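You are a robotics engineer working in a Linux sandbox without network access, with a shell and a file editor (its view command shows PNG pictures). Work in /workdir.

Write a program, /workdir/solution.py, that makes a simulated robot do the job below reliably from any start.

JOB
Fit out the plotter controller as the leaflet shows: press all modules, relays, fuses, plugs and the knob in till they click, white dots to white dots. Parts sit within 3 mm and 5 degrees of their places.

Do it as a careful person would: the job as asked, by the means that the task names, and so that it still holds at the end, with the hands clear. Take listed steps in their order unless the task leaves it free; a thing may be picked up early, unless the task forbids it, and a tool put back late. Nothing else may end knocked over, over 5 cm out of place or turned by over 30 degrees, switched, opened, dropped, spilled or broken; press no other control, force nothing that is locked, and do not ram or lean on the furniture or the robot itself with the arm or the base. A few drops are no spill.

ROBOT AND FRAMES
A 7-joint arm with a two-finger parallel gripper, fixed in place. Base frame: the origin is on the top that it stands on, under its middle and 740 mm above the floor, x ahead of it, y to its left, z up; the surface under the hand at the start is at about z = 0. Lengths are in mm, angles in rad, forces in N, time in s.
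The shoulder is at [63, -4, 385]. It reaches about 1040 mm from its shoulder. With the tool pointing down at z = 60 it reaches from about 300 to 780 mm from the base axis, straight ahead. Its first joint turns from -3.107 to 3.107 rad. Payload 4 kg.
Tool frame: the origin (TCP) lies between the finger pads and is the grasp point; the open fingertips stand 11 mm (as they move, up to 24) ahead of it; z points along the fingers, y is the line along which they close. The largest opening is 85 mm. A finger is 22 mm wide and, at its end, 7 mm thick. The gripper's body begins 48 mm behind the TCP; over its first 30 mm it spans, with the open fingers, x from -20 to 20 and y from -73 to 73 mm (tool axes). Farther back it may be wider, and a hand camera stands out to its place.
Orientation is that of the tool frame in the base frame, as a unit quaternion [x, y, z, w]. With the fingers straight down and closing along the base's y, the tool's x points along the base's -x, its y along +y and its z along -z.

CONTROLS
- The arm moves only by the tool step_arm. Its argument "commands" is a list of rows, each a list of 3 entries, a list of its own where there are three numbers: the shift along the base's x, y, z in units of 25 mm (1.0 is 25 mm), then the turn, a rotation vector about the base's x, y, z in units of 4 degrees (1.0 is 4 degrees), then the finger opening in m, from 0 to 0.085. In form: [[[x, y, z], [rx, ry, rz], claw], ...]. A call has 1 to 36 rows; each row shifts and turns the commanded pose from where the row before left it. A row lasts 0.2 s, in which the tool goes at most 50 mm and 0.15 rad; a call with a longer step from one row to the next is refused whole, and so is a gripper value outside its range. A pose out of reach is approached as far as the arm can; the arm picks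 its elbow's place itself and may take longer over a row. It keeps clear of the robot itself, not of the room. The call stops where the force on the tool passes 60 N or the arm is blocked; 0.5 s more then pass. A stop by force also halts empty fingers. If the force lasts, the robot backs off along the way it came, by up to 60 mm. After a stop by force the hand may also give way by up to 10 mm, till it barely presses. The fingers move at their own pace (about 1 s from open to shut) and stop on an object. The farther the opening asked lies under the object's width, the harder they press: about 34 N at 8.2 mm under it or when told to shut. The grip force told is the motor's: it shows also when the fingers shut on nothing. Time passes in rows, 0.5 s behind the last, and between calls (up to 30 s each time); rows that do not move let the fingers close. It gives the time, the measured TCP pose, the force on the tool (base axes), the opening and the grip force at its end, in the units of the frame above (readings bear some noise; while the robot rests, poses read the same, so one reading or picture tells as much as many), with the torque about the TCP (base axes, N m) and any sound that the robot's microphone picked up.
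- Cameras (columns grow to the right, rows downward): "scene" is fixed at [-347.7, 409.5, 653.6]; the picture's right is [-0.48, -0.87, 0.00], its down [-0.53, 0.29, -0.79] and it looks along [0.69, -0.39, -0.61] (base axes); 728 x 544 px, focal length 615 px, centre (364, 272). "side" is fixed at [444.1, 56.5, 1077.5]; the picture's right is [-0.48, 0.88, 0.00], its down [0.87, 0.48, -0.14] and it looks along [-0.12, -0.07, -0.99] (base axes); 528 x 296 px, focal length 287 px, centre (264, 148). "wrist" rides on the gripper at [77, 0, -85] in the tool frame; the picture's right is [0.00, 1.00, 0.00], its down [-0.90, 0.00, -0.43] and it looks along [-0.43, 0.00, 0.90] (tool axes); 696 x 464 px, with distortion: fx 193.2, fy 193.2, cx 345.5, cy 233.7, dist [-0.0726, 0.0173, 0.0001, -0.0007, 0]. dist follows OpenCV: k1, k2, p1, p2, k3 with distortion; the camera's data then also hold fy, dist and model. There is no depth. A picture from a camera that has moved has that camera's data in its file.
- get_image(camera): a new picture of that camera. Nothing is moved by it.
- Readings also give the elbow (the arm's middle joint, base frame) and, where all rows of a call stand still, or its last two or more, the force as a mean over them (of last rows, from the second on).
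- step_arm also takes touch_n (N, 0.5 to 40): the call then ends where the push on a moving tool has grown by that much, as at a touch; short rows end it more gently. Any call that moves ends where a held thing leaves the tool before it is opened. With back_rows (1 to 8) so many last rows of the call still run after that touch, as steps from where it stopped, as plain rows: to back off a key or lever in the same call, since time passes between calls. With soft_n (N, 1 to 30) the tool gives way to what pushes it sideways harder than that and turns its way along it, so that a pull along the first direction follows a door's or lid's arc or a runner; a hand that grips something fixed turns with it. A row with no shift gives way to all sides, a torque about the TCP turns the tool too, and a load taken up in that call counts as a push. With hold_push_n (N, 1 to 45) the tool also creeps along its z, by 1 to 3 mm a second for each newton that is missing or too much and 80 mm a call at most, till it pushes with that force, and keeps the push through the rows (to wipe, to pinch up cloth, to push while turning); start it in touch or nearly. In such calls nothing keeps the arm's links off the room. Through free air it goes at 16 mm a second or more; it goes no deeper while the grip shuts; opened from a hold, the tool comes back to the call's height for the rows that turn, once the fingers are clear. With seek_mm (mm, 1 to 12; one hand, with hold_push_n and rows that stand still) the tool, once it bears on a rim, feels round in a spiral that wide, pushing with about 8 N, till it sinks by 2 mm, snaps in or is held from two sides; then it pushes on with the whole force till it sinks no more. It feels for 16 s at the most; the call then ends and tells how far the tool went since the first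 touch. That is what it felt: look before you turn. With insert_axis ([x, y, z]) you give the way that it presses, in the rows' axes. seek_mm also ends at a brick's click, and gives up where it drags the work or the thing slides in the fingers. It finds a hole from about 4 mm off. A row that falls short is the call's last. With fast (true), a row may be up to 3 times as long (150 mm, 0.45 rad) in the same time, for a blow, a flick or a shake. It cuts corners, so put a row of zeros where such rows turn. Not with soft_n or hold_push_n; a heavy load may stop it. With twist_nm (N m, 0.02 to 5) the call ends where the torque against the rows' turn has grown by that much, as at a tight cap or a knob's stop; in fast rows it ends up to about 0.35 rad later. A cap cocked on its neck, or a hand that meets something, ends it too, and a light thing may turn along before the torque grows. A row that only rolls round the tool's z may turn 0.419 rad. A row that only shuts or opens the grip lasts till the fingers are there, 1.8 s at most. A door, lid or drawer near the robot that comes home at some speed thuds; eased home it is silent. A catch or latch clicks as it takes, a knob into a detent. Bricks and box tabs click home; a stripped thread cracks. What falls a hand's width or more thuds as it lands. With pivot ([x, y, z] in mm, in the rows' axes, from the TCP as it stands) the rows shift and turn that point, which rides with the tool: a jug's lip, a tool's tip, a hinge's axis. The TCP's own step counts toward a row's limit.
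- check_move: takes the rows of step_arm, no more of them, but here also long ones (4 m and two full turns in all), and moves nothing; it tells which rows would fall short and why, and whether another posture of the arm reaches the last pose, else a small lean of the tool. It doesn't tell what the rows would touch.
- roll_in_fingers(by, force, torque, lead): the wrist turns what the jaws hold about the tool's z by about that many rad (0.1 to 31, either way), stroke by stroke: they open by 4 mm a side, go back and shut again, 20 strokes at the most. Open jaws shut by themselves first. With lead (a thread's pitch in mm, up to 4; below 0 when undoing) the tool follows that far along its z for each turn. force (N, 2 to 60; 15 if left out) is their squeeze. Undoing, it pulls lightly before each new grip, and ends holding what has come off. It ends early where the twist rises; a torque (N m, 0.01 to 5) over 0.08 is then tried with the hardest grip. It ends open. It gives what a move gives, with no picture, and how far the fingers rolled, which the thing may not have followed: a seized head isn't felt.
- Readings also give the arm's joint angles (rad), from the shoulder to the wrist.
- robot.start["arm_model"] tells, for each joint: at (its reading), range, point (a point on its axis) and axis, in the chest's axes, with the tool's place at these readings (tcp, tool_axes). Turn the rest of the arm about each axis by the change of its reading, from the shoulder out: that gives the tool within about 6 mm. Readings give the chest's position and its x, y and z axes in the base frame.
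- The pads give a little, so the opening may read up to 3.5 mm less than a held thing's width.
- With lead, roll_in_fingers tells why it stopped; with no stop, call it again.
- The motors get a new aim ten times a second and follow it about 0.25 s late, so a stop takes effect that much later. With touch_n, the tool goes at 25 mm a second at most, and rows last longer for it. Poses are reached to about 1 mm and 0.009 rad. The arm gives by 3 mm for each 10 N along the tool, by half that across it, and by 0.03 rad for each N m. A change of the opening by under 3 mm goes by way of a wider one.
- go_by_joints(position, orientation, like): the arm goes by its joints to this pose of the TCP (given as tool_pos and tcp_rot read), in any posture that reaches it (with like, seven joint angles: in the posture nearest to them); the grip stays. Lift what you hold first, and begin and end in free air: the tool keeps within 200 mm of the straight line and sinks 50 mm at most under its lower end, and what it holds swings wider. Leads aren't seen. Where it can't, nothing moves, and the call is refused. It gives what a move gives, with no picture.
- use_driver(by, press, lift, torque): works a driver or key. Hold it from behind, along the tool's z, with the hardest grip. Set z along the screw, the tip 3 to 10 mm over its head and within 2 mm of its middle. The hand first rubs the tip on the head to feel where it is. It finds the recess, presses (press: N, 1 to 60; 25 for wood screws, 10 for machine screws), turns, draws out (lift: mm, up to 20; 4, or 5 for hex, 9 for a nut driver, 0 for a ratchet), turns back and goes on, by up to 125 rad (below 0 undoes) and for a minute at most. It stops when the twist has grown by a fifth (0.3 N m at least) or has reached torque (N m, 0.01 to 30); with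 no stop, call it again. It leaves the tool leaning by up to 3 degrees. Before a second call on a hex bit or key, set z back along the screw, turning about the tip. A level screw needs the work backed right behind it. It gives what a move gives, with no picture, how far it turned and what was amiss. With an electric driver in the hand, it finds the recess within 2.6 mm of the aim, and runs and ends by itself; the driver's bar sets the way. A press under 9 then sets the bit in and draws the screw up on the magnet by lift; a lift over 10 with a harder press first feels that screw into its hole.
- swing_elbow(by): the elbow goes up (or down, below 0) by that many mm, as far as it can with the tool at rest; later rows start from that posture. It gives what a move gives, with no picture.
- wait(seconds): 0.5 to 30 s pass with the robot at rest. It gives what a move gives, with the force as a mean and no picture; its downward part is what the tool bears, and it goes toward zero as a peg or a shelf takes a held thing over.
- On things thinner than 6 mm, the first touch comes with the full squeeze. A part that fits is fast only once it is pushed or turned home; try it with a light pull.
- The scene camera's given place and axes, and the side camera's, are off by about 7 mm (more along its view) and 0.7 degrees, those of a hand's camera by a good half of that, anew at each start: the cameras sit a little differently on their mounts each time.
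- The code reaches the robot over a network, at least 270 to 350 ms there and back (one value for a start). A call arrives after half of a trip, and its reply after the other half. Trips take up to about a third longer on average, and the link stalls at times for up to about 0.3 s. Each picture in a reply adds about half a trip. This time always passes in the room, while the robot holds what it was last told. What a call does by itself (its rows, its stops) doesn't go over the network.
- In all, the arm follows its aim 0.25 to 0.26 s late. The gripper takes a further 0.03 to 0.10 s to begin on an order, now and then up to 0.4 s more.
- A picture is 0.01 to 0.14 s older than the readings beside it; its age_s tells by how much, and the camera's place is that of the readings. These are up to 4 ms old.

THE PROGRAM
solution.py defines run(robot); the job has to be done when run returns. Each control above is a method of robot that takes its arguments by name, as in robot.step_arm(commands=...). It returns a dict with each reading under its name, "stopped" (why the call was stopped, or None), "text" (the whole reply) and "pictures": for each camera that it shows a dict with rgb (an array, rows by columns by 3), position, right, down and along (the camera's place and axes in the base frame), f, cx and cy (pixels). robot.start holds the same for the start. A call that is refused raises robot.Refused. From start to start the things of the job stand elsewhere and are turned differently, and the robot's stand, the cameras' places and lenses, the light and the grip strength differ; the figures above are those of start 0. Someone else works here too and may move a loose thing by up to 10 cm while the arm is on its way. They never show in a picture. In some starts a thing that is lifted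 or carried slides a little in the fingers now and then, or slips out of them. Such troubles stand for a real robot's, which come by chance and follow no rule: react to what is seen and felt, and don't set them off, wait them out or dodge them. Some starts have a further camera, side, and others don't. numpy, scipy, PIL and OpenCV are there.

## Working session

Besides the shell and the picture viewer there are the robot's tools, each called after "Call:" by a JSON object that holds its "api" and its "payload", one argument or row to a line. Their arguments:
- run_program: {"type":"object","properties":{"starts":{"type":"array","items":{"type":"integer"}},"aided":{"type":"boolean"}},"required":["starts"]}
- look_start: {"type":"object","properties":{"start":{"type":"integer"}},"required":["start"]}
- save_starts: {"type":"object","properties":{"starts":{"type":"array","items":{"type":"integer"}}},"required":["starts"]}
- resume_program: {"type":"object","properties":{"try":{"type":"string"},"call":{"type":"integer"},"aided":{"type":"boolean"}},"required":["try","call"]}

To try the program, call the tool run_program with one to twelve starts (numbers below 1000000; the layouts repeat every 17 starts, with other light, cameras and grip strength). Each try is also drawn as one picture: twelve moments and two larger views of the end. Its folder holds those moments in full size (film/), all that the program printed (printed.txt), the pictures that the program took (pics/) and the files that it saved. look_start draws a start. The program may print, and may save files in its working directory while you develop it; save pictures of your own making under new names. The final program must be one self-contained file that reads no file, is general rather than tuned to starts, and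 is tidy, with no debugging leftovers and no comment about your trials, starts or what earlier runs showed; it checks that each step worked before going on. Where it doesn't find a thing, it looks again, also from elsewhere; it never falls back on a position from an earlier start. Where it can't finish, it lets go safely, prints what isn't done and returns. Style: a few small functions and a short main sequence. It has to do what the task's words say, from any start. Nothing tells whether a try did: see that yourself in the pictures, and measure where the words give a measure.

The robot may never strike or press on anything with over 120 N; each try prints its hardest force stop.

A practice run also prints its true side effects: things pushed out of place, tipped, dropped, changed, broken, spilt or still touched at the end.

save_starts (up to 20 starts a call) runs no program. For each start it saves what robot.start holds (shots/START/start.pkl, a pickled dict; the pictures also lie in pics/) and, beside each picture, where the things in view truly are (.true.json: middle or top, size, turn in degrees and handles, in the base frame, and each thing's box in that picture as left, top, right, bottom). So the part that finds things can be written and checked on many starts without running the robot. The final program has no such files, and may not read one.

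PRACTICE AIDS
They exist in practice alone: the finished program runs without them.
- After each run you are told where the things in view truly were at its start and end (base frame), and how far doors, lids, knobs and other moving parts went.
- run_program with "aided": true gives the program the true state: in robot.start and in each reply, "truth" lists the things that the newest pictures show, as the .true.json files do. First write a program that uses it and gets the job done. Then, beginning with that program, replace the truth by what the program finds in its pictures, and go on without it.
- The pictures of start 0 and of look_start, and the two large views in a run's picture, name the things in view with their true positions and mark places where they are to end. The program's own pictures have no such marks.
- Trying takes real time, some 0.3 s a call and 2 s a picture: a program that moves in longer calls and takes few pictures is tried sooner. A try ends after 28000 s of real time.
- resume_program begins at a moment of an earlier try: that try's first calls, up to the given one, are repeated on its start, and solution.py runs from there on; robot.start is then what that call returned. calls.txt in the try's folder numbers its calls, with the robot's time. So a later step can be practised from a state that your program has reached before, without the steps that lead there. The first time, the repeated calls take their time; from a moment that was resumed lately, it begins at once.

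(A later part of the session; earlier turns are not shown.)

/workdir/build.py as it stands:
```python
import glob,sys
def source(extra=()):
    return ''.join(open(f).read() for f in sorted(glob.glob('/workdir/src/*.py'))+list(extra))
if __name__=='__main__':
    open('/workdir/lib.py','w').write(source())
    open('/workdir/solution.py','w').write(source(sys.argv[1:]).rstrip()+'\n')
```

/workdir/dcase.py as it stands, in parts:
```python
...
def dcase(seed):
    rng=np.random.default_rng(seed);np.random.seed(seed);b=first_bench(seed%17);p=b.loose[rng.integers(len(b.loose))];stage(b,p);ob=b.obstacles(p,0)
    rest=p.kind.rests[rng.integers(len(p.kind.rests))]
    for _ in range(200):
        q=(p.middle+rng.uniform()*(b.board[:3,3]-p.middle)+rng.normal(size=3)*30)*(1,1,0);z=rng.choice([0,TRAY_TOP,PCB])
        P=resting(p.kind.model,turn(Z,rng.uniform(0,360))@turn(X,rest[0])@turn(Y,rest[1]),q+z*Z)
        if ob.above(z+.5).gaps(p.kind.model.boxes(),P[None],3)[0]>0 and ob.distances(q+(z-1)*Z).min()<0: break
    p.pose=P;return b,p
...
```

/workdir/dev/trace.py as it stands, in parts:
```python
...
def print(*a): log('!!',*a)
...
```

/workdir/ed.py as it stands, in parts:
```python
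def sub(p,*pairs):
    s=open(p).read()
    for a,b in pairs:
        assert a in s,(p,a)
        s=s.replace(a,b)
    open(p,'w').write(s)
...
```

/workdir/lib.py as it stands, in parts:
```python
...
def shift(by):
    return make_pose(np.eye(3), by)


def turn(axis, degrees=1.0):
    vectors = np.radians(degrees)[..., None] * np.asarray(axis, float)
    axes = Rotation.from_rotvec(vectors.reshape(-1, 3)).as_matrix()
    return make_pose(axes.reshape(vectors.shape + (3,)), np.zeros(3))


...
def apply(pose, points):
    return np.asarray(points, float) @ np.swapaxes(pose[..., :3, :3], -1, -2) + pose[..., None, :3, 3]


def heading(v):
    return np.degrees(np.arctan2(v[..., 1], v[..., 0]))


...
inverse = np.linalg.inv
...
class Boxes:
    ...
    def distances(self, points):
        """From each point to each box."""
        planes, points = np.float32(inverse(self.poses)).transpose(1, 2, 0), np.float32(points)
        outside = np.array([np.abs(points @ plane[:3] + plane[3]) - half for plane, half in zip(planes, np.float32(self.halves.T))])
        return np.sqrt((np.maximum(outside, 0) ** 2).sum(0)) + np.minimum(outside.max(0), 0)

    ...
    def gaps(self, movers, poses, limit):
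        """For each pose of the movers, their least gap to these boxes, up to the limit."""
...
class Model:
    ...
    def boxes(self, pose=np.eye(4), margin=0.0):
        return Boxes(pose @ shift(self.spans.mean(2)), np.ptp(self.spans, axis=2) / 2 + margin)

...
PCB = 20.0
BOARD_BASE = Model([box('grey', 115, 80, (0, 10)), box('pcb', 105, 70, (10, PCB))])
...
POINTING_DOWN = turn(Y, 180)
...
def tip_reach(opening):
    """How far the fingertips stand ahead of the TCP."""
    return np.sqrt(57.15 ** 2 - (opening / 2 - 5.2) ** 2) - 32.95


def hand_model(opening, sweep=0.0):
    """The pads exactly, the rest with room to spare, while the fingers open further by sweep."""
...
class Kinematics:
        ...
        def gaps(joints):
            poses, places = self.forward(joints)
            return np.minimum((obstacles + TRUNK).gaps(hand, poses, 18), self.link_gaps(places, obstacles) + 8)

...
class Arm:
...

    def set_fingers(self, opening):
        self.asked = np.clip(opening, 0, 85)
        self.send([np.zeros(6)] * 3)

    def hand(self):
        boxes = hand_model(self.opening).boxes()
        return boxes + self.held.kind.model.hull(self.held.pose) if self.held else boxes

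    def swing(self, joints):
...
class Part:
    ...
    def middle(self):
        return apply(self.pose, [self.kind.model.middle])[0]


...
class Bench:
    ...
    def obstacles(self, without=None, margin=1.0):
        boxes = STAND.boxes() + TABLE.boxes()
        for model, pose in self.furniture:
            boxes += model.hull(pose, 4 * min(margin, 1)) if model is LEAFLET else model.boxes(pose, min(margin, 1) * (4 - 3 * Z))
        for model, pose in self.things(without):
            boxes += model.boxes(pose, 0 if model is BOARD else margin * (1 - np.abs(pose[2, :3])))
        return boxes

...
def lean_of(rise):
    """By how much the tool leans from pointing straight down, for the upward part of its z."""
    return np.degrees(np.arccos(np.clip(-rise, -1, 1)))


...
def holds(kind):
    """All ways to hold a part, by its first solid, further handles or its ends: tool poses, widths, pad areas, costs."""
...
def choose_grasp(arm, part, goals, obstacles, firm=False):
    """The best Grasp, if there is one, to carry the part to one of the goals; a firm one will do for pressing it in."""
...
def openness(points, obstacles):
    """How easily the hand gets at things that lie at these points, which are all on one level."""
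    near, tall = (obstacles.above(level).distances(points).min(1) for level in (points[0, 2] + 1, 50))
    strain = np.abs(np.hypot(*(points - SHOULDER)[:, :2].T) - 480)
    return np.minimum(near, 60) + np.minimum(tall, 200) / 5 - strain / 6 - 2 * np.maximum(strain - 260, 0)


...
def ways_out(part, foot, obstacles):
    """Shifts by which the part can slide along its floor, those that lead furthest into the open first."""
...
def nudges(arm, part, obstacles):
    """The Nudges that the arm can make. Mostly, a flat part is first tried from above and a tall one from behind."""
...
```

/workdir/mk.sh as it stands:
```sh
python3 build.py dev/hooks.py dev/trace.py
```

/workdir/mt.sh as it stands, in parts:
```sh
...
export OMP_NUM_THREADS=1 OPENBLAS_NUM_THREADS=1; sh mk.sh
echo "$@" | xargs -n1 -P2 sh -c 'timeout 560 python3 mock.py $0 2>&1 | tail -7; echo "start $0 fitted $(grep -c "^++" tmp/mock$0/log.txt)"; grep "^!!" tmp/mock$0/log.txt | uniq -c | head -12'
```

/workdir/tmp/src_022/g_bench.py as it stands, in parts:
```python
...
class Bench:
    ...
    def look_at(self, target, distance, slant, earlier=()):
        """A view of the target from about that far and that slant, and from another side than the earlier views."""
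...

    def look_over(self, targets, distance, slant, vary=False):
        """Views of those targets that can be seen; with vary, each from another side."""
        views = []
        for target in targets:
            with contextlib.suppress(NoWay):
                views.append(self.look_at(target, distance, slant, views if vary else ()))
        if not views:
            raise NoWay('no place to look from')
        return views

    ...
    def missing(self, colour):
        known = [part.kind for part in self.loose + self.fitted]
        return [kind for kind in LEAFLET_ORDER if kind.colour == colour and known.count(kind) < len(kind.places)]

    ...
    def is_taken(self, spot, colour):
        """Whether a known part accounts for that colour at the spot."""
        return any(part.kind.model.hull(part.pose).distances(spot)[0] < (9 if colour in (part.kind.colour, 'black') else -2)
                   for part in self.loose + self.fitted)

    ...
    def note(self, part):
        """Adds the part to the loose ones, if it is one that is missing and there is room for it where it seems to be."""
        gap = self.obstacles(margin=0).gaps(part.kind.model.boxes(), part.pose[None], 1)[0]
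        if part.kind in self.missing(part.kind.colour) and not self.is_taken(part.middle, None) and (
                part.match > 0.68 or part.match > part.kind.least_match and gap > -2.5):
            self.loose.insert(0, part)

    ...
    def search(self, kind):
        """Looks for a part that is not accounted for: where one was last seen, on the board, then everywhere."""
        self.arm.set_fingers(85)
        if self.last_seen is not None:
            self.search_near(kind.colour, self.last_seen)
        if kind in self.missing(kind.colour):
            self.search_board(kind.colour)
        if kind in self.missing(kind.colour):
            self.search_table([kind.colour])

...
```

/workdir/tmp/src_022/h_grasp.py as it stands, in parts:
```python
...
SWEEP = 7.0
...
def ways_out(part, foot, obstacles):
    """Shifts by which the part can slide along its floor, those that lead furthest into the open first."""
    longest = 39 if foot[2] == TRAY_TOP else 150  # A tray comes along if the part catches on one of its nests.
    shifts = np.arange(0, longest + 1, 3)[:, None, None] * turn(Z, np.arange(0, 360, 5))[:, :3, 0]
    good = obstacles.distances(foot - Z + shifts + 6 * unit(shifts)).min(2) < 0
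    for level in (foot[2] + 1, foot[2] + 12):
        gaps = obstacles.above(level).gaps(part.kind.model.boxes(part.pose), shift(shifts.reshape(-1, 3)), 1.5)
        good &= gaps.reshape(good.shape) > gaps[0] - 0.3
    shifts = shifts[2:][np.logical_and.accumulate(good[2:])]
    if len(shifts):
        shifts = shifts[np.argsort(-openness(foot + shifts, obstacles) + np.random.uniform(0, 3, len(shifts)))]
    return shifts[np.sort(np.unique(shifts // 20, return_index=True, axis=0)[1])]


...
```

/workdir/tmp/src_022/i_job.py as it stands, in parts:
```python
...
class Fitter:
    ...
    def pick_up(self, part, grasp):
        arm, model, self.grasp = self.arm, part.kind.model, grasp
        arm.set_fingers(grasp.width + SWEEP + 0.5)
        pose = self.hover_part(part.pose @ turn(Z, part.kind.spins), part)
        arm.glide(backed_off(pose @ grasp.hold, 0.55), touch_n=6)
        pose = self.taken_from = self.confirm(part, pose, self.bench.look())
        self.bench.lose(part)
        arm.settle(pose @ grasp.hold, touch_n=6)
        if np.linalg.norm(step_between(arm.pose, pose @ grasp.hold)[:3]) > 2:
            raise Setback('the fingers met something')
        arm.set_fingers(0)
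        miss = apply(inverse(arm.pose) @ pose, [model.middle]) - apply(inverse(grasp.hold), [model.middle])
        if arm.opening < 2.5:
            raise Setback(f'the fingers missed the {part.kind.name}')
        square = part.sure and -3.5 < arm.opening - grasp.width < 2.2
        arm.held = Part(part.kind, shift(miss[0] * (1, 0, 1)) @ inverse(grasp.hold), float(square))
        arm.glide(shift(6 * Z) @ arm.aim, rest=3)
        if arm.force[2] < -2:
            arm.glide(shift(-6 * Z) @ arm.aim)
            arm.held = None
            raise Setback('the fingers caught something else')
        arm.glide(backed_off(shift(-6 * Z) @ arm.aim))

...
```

View /workdir/tmp/dc.png

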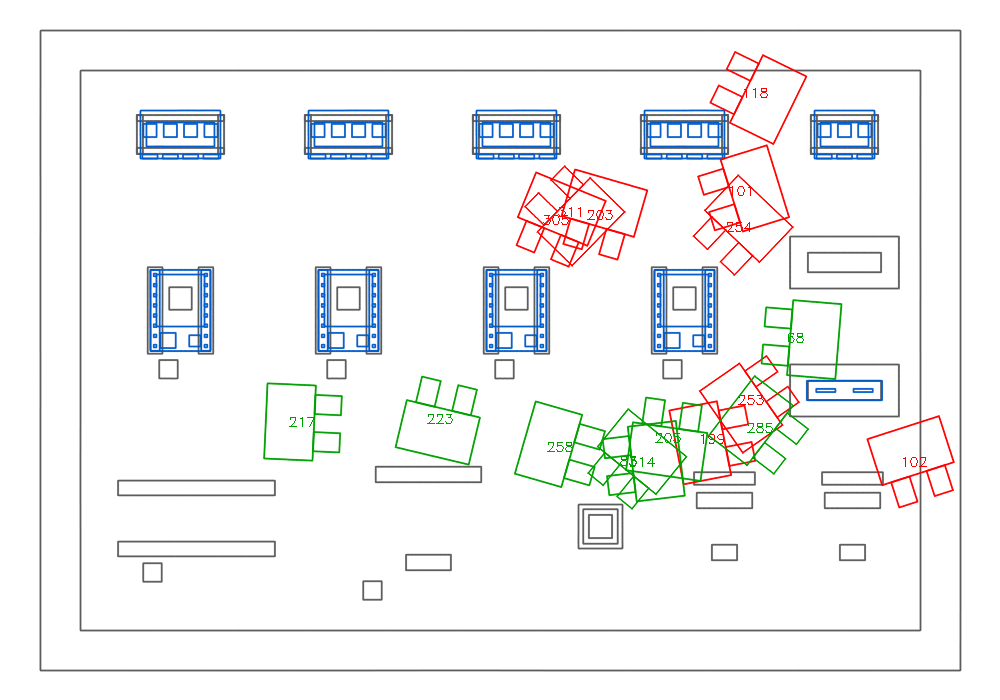

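```bash
cd /workdir; export OMP_NUM_THREADS=1 OPENBLAS_NUM_THREADS=1; cat > e.py <<'EOF'
from dcase import *
for seed in (101,102,118,199,203,253,254,305,311,68,83,217,223,258,285,314):
    b,p=dcase(seed);ob=b.obstacles(p)
    poses,widths,areas,costs=holds(p.kind)
    T=p.pose@poses;ok=(lean_of(T[:,2,2])<76)&(widths>10)
    out=[]
    for sw in (7,5,3,1.5):
        g=ob.gaps(hand_model(18.8,sw).boxes(),T[ok],4);out.append((sw,int((g>.8).sum())))
    # ends grasp
    body=p.kind.model.solids[0]
    res=[]
    for sw in (7,4):
      n=0
      for side in range(-16,17,2):
        for pitch in (-30,-15,0,15,30):
            ax=p.pose[:3,2];tool=shift(p.middle*(1,1,0)+(PCB+1+11*abs(np.sin(np.radians(pitch))))*Z)@turn(Z,heading(ax)+90)@shift(side*X)@turn(Y,pitch)@POINTING_DOWN@shift(-tip_reach(18.7)*Z)
            n+=ob.gaps(hand_model(18.7,sw).boxes(),tool[None],4)[0]>.8
      res.append(int(n))
    print(seed,ok.sum(),out,'ends',res)
EOF
python3 e.py
```

```text
101 6936 [(7, 0), (5, 0), (3, 0), (1.5, 0)] ends [0, 0]
102 6936 [(7, 0), (5, 0), (3, 0), (1.5, 0)] ends [19, 19]
118 6936 [(7, 0), (5, 0), (3, 0), (1.5, 0)] ends [0, 0]
199 6936 [(7, 0), (5, 0), (3, 0), (1.5, 0)] ends [3, 11]
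203 6936 [(7, 0), (5, 0), (3, 0), (1.5, 0)] ends [0, 0]
253 6936 [(7, 0), (5, 0), (3, 0), (1.5, 0)] ends [1, 1]
254 6936 [(7, 0), (5, 0), (3, 0), (1.5, 0)] ends [0, 0]
305 6936 [(7, 0), (5, 0), (3, 0), (1.5, 0)] ends [0, 0]
311 6936 [(7, 0), (5, 0), (3, 0), (1.5, 0)] ends [0, 0]
68 6936 [(7, 0), (5, 0), (3, 0), (1.5, 0)] ends [0, 0]
83 6936 [(7, 0), (5, 0), (3, 0), (1.5, 0)] ends [0, 0]
217 6936 [(7, 0), (5, 0), (3, 0), (1.5, 0)] ends [4, 5]
223 6936 [(7, 0), (5, 0), (3, 0), (1.5, 0)] ends [0, 0]
258 6936 [(7, 0), (5, 0), (3, 0), (1.5, 0)] ends [4, 4]
285 6936 [(7, 0), (5, 0), (3, 0), (1.5, 0)] ends [0, 1]
314 6936 [(7, 0), (5, 0), (3, 0), (1.5, 0)] ends [19, 19]
```

```bash
cd /workdir; export OMP_NUM_THREADS=1 OPENBLAS_NUM_THREADS=1; cat > p.py <<'EOF'
from ed import *
sub('src/g_bench.py',
("""    def look_over(self, targets""",
'''    def set_fingers(self, opening):
        """Sets the empty fingers, after going into the open if they might touch something as they move."""
        swept = hand_model(min(opening, self.arm.opening), abs(opening - self.arm.opening))
        if self.obstacles().gaps(swept.boxes(), self.arm.pose[None], 2)[0] < 2:
            self.look_at(self.board[:3, 3], 220, 15)
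        self.arm.set_fingers(opening)

    def look_over(self, targets'''),
("        self.arm.set_fingers(85)\n","        self.set_fingers(85)\n"),
("""        gap = self.obstacles(margin=0).gaps(part.kind.model.boxes(), part.pose[None], 1)[0]
        if part.kind in self.missing(part.kind.colour) and not self.is_taken(part.middle, None) and (
                part.match > 0.68 or part.match > part.kind.least_match and gap > -2.5):
""","""        solid = BOARD_BASE.boxes(self.board) if part.match > 0.68 else self.obstacles(margin=0)
        if (part.kind in self.missing(part.kind.colour) and part.match > part.kind.least_match
                and solid.gaps(part.kind.model.boxes(), part.pose[None], 1)[0] > -2.5 and not self.is_taken(part.middle, None)):
"""))
sub('src/i_job.py',
("        arm.set_fingers(grasp.width + SWEEP + 0.5)","        self.bench.set_fingers(grasp.width + SWEEP + 0.5)"),
("""        arm.set_fingers(0)
        start = ""","""        bench.set_fingers(0)
        start = """))
sub('src/h_grasp.py',
("""    shifts = np.arange(0, longest + 1, 3)[:, None, None] * turn(Z, np.arange(0, 360, 5))[:, :3, 0]
""","""    floor = obstacles.poses[obstacles.distances(foot - Z).argmin()]
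    shifts = np.arange(0, longest + 1, 3)[:, None, None] * turn(Z, heading(floor[:3, 0]) + np.arange(0, 360, 5))[:, :3, 0]
"""))
EOF
python3 p.py; python3 build.py; (timeout 560 python3 mc3.py dropped '[101,102,118,199]' > tmp/d2a.txt &) ; timeout 560 python3 mc3.py dropped '[311,305,203,254]'; cat tmp/d2a.txt
```

```text
BAD 311 red fuse (90, 0) [ 403. -131.   22.] NOWAY nudge nudge NOWAY nudge nudge nudge nudge 73
BAD 305 red fuse (90, 0) [532.  13.  22.] NOWAY NOWAY NOWAY 18
BAD 203 red fuse (90, 0) [526.   5.  22.] NOWAY nudge nudge nudge nudge nudge nudge nudge 147
BAD 254 red fuse (90, 0) [499. -18.  22.] nudge nudge nudge nudge nudge nudge NOWAY nudge 111
BAD 101 red fuse (90, 0) [505. -25.  22.] NOWAY nudge nudge NOWAY nudge nudge NOWAY nudge 176
BAD 102 yellow fuse (90, 0) [432.   2.  22.] nudge nudge nudge nudge nudge nudge nudge nudge 52
BAD 118 yellow fuse (90, 0) [520. -44.  22.] NOWAY nudge nudge nudge nudge nudge NOWAY NOWAY 41
```

```bash
cd /workdir; export OMP_NUM_THREADS=1 OPENBLAS_NUM_THREADS=1; cat > e.py <<'EOF'
from dcase import *
for seed in (311,305,102,254):
    b,p=dcase(seed);I=inverse(b.board)
    for m in (1,.1):
        ob=b.obstacles(p,m)
        foot=np.r_[p.middle[:2],PCB]
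        w=ways_out(p,foot,ob)
        print(seed,m,apply(I,[foot])[0].round(),'ways',(w@I[:3,:3].T)[:,:2].round().astype(int).tolist())
        for nd in nudges(b.arm,p,ob):
            print('    ',apply(I,[nd.outcome.middle])[0].round(),len(nd.starts),bool(choose_grasp(b.arm,nd.outcome,[nd.outcome.pose],ob)),openness(np.array([(*nd.outcome.middle[:2],PCB)]),ob))
EOF
python3 e.py | cut -c1-250 | head -90
```

```text
311 1 [18. 34. 20.] ways [[6, -2], [-6, 2], [4, -4], [6, 7]]
311 0.1 [18. 34. 20.] ways [[6, -1], [7, -10], [-6, 1], [3, 5]]
     [24. 36. 22.] 8 False [18.03]
     [ 9. 36. 22.] 6 False [15.91]
     [24. 33. 22.] 2 False [18.55]
305 1 [14. 32. 20.] ways [[9, 2], [-6, 2], [30, 3], [-30, 5], [33, 3]]
305 0.1 [14. 32. 20.] ways [[12, 1], [-6, 2], [-30, 5], [27, 2], [33, 3]]
     [23. 35. 22.] 2 False [36.43]
102 1 [104. -28.  20.] ways [[-1, 6]]
     [103. -22.  22.] 69 False [29.05]
     [104. -22.  22.] 26 False [29.85]
     [104. -22.  22.] 59 False [29.85]
102 0.1 [104. -28.  20.] ways [[1, 6]]
     [104. -22.  22.] 69 False [30.37]
     [104. -22.  22.] 31 False [30.37]
     [104. -22.  22.] 59 False [30.79]
254 1 [60. 31. 20.] ways [[5, 4], [3, 5], [-5, 4]]
     [64. 34. 22.] 2 False [29.86]
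     [64. 35. 22.] 4 False [29.56]
     [55. 34. 22.] 8 False [28.29]
254 0.1 [60. 31. 20.] ways [[4, 5], [7, 6], [-5, 4]]
     [64. 34. 22.] 16 False [30.77]
     [55. 34. 22.] 17 False [29.57]
     [63. 35. 22.] 12 False [30.03]
```

```bash
cd /workdir; grep -H -B1 "slipped out" runs/0*/log.txt | grep -v "^--" | sed 's/runs\///; s/\/log.txt//' | sed 's/q \[[^]]*\]//' | cut -c1-190
```

```text
014_start4-    #365 step t1235/1462 d [ 0.  0. 45.] g0.0  -> [383.7, -129.4, 83.1] F [-0.5, -0.5, -0.3] w 0.0 29.5 stopped in row 5: the held thing left the tool; the commanded pose is now t
014_start4:!! the motor plug slipped out of the fingers
016_start15-    #513 step t1270/1177 d [ -0.3   -0.33 -35.17] g0.0 {'touch_n': 8} -> [389.8, 6.5, 65.0] F [0.16, -0.78, 2.65] w 0.1 17.7
016_start15:!! the processor slipped out of the fingers
019_start28-    #364 go_b t969/1372 dq 0.18   -> [416.1, 253.0, 101.0] F [0.0, -0.2, 0.7] w 0.0 19.8 stopped: the held thing left the tool; the commanded pose is now the measured one
019_start28:!! the power plug slipped out of the fingers
020_start28-    #379 go_b t963/1298 dq 0.54   -> [208.8, 392.3, 86.2] F [2.9, -1.2, -0.1] w 0.2 19.9 stopped: the held thing left the tool; the commanded pose is now the measured one
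020_start28:!! the driver slipped out of the fingers
020_start28-    #435 go_b t1069/1388 dq 0.02   -> [366.1, 372.6, 121.0] F [0.8, -0.4, -0.3] w 0.0 19.3 stopped: the held thing left the tool; the commanded pose is now the measured one
020_start28:!! the driver slipped out of the fingers
020_start28-    #987 step t2010/2320 d [  0.02   0.01 -36.91] g0.0 {'touch_n': 6} -> [214.6, 408.6, 47.0] F [0.7, -0.4, 0.6] w 0.0 20.0 stopped in row 5: the held thing left the tool; the co
020_start28:!! the driver slipped out of the fingers
020_start35-    #199 go_b t550/904 dq 0.38   -> [339.8, -367.2, 101.1] F [-0.1, -0.1, 0.2] w 0.0 34.5 stopped: the held thing left the tool; the commanded pose is now the measured one
020_start35:!! the motor plug slipped out of the fingers
020_start49-    #221 go_b t613/951 dq 1.30   -> [442.3, 251.7, 86.3] F [1.1, -0.9, -1.6] w 0.0 18.6 stopped: the held thing left the tool; the commanded pose is now the measured one
020_start49:!! the motor plug slipped out of the fingers
021_start1005-    #726 go_b t1744/2250 dq 0.73   -> [334.6, 556.1, 81.9] F [-0.1, 0.2, -0.7] w 0.0 16.8 stopped: the held thing left the tool; the commanded pose is now the measured one
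021_start1005:!! the knob slipped out of the fingers
021_start1006-    #221 go_b t617/1061 dq 0.04   -> [400.5, -339.8, 101.0] F [0.0, 0.7, -0.4] w 0.0 24.5 stopped: the held thing left the tool; the commanded pose is now the measured one
021_start1006:!! the motor plug slipped out of the fingers
021_start1006-    #315 go_b t828/1272 dq 0.13   -> [549.6, -294.1, 106.8] F [-1.8, -0.4, -0.7] w 0.0 23.8 stopped: the held thing left the tool; the commanded pose is now the measured one
021_start1006:!! the driver slipped out of the fingers
021_start1007-    #249 go_b t677/1124 dq 0.19   -> [543.4, -0.0, 71.7] F [-0.3, -1.0, -1.5] w 0.1 23.3 stopped: the held thing left the tool; the commanded pose is now the measured one
021_start1007:!! the motor plug slipped out of the fingers
021_start1013-    #502 go_b t1218/1723 dq 0.03   -> [234.0, 359.4, 195.2] F [0.0, 0.5, 1.1] w 0.0 24.2 stopped: the held thing left the tool; the commanded pose is now the measured one
021_start1013:!! the display slipped out of the fingers
021_start1015-    #790 step t2014/2436 d [ 0.  0. 39.] g0.0  -> [538.8, -62.2, 76.4] F [-0.3, 0.1, 0.1] w 0.0 30.9 stopped in row 5: the held thing left the tool; the commanded pose is now t
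021_start1015:!! the processor slipped out of the fingers
022_start1022-    #597 go_b t1504/2057 dq 0.09   -> [315.7, 277.4, 100.4] F [1.0, -1.5, 0.5] w 0.0 16.1 stopped: the held thing left the tool; the commanded pose is now the measured one
022_start1022:!! the relay slipped out of the fingers
022_start1025-    #243 step t742/1354 d [ 44.7  452.66 -26.89] g0.0 {'touch_n': 10} -> [404.0, 301.7, 74.5] F [-0.5, 0.2, 0.1] w 0.0 17.1 stopped in row 32: the held thing left the tool; the
022_start1025:!! the motor plug slipped out of the fingers
```

```bash
cd /workdir; export OMP_NUM_THREADS=1 OPENBLAS_NUM_THREADS=1; cat mt.sh; timeout 570 sh mt.sh 3 15 2>&1 | tail -20
```

```text
# usage: sh mt.sh START...   (mock test, two at a time)
export OMP_NUM_THREADS=1 OPENBLAS_NUM_THREADS=1; sh mk.sh
echo "$@" | xargs -n1 -P2 sh -c 'timeout 560 python3 mock.py $0 2>&1 | tail -7; echo "start $0 fitted $(grep -c "^++" tmp/mock$0/log.txt)"; grep "^!!" tmp/mock$0/log.txt | uniq -c | head -12'
MOCK: out of reach [-6.07  0.6   0.45  0.05  0.56 -0.  ]
MOCK: out of reach [-1.37  0.13  0.16  0.01  0.13 -0.  ]
MOCK: out of reach [-8.45  0.83  0.28  0.08  0.77 -0.  ]
3 robot time 1132 cpu 240 
start 3 fitted 16
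15 robot time 1143 cpu 242 
start 15 fitted 16
```

```bash
cd /workdir; sh mk.sh; rm -rf tmp/src_023; cp -r src tmp/src_023; python3 -c "
for n in range(2000,2020): print(n,n%17,end=' | ')"
```

```text
2000 11 | 2001 12 | 2002 13 | 2003 14 | 2004 15 | 2005 16 | 2006 0 | 2007 1 | 2008 2 | 2009 3 | 2010 4 | 2011 5 | 2012 6 | 2013 7 | 2014 8 | 2015 9 | 2016 10 | 2017 11 | 2018 12 | 2019 13 | 
```

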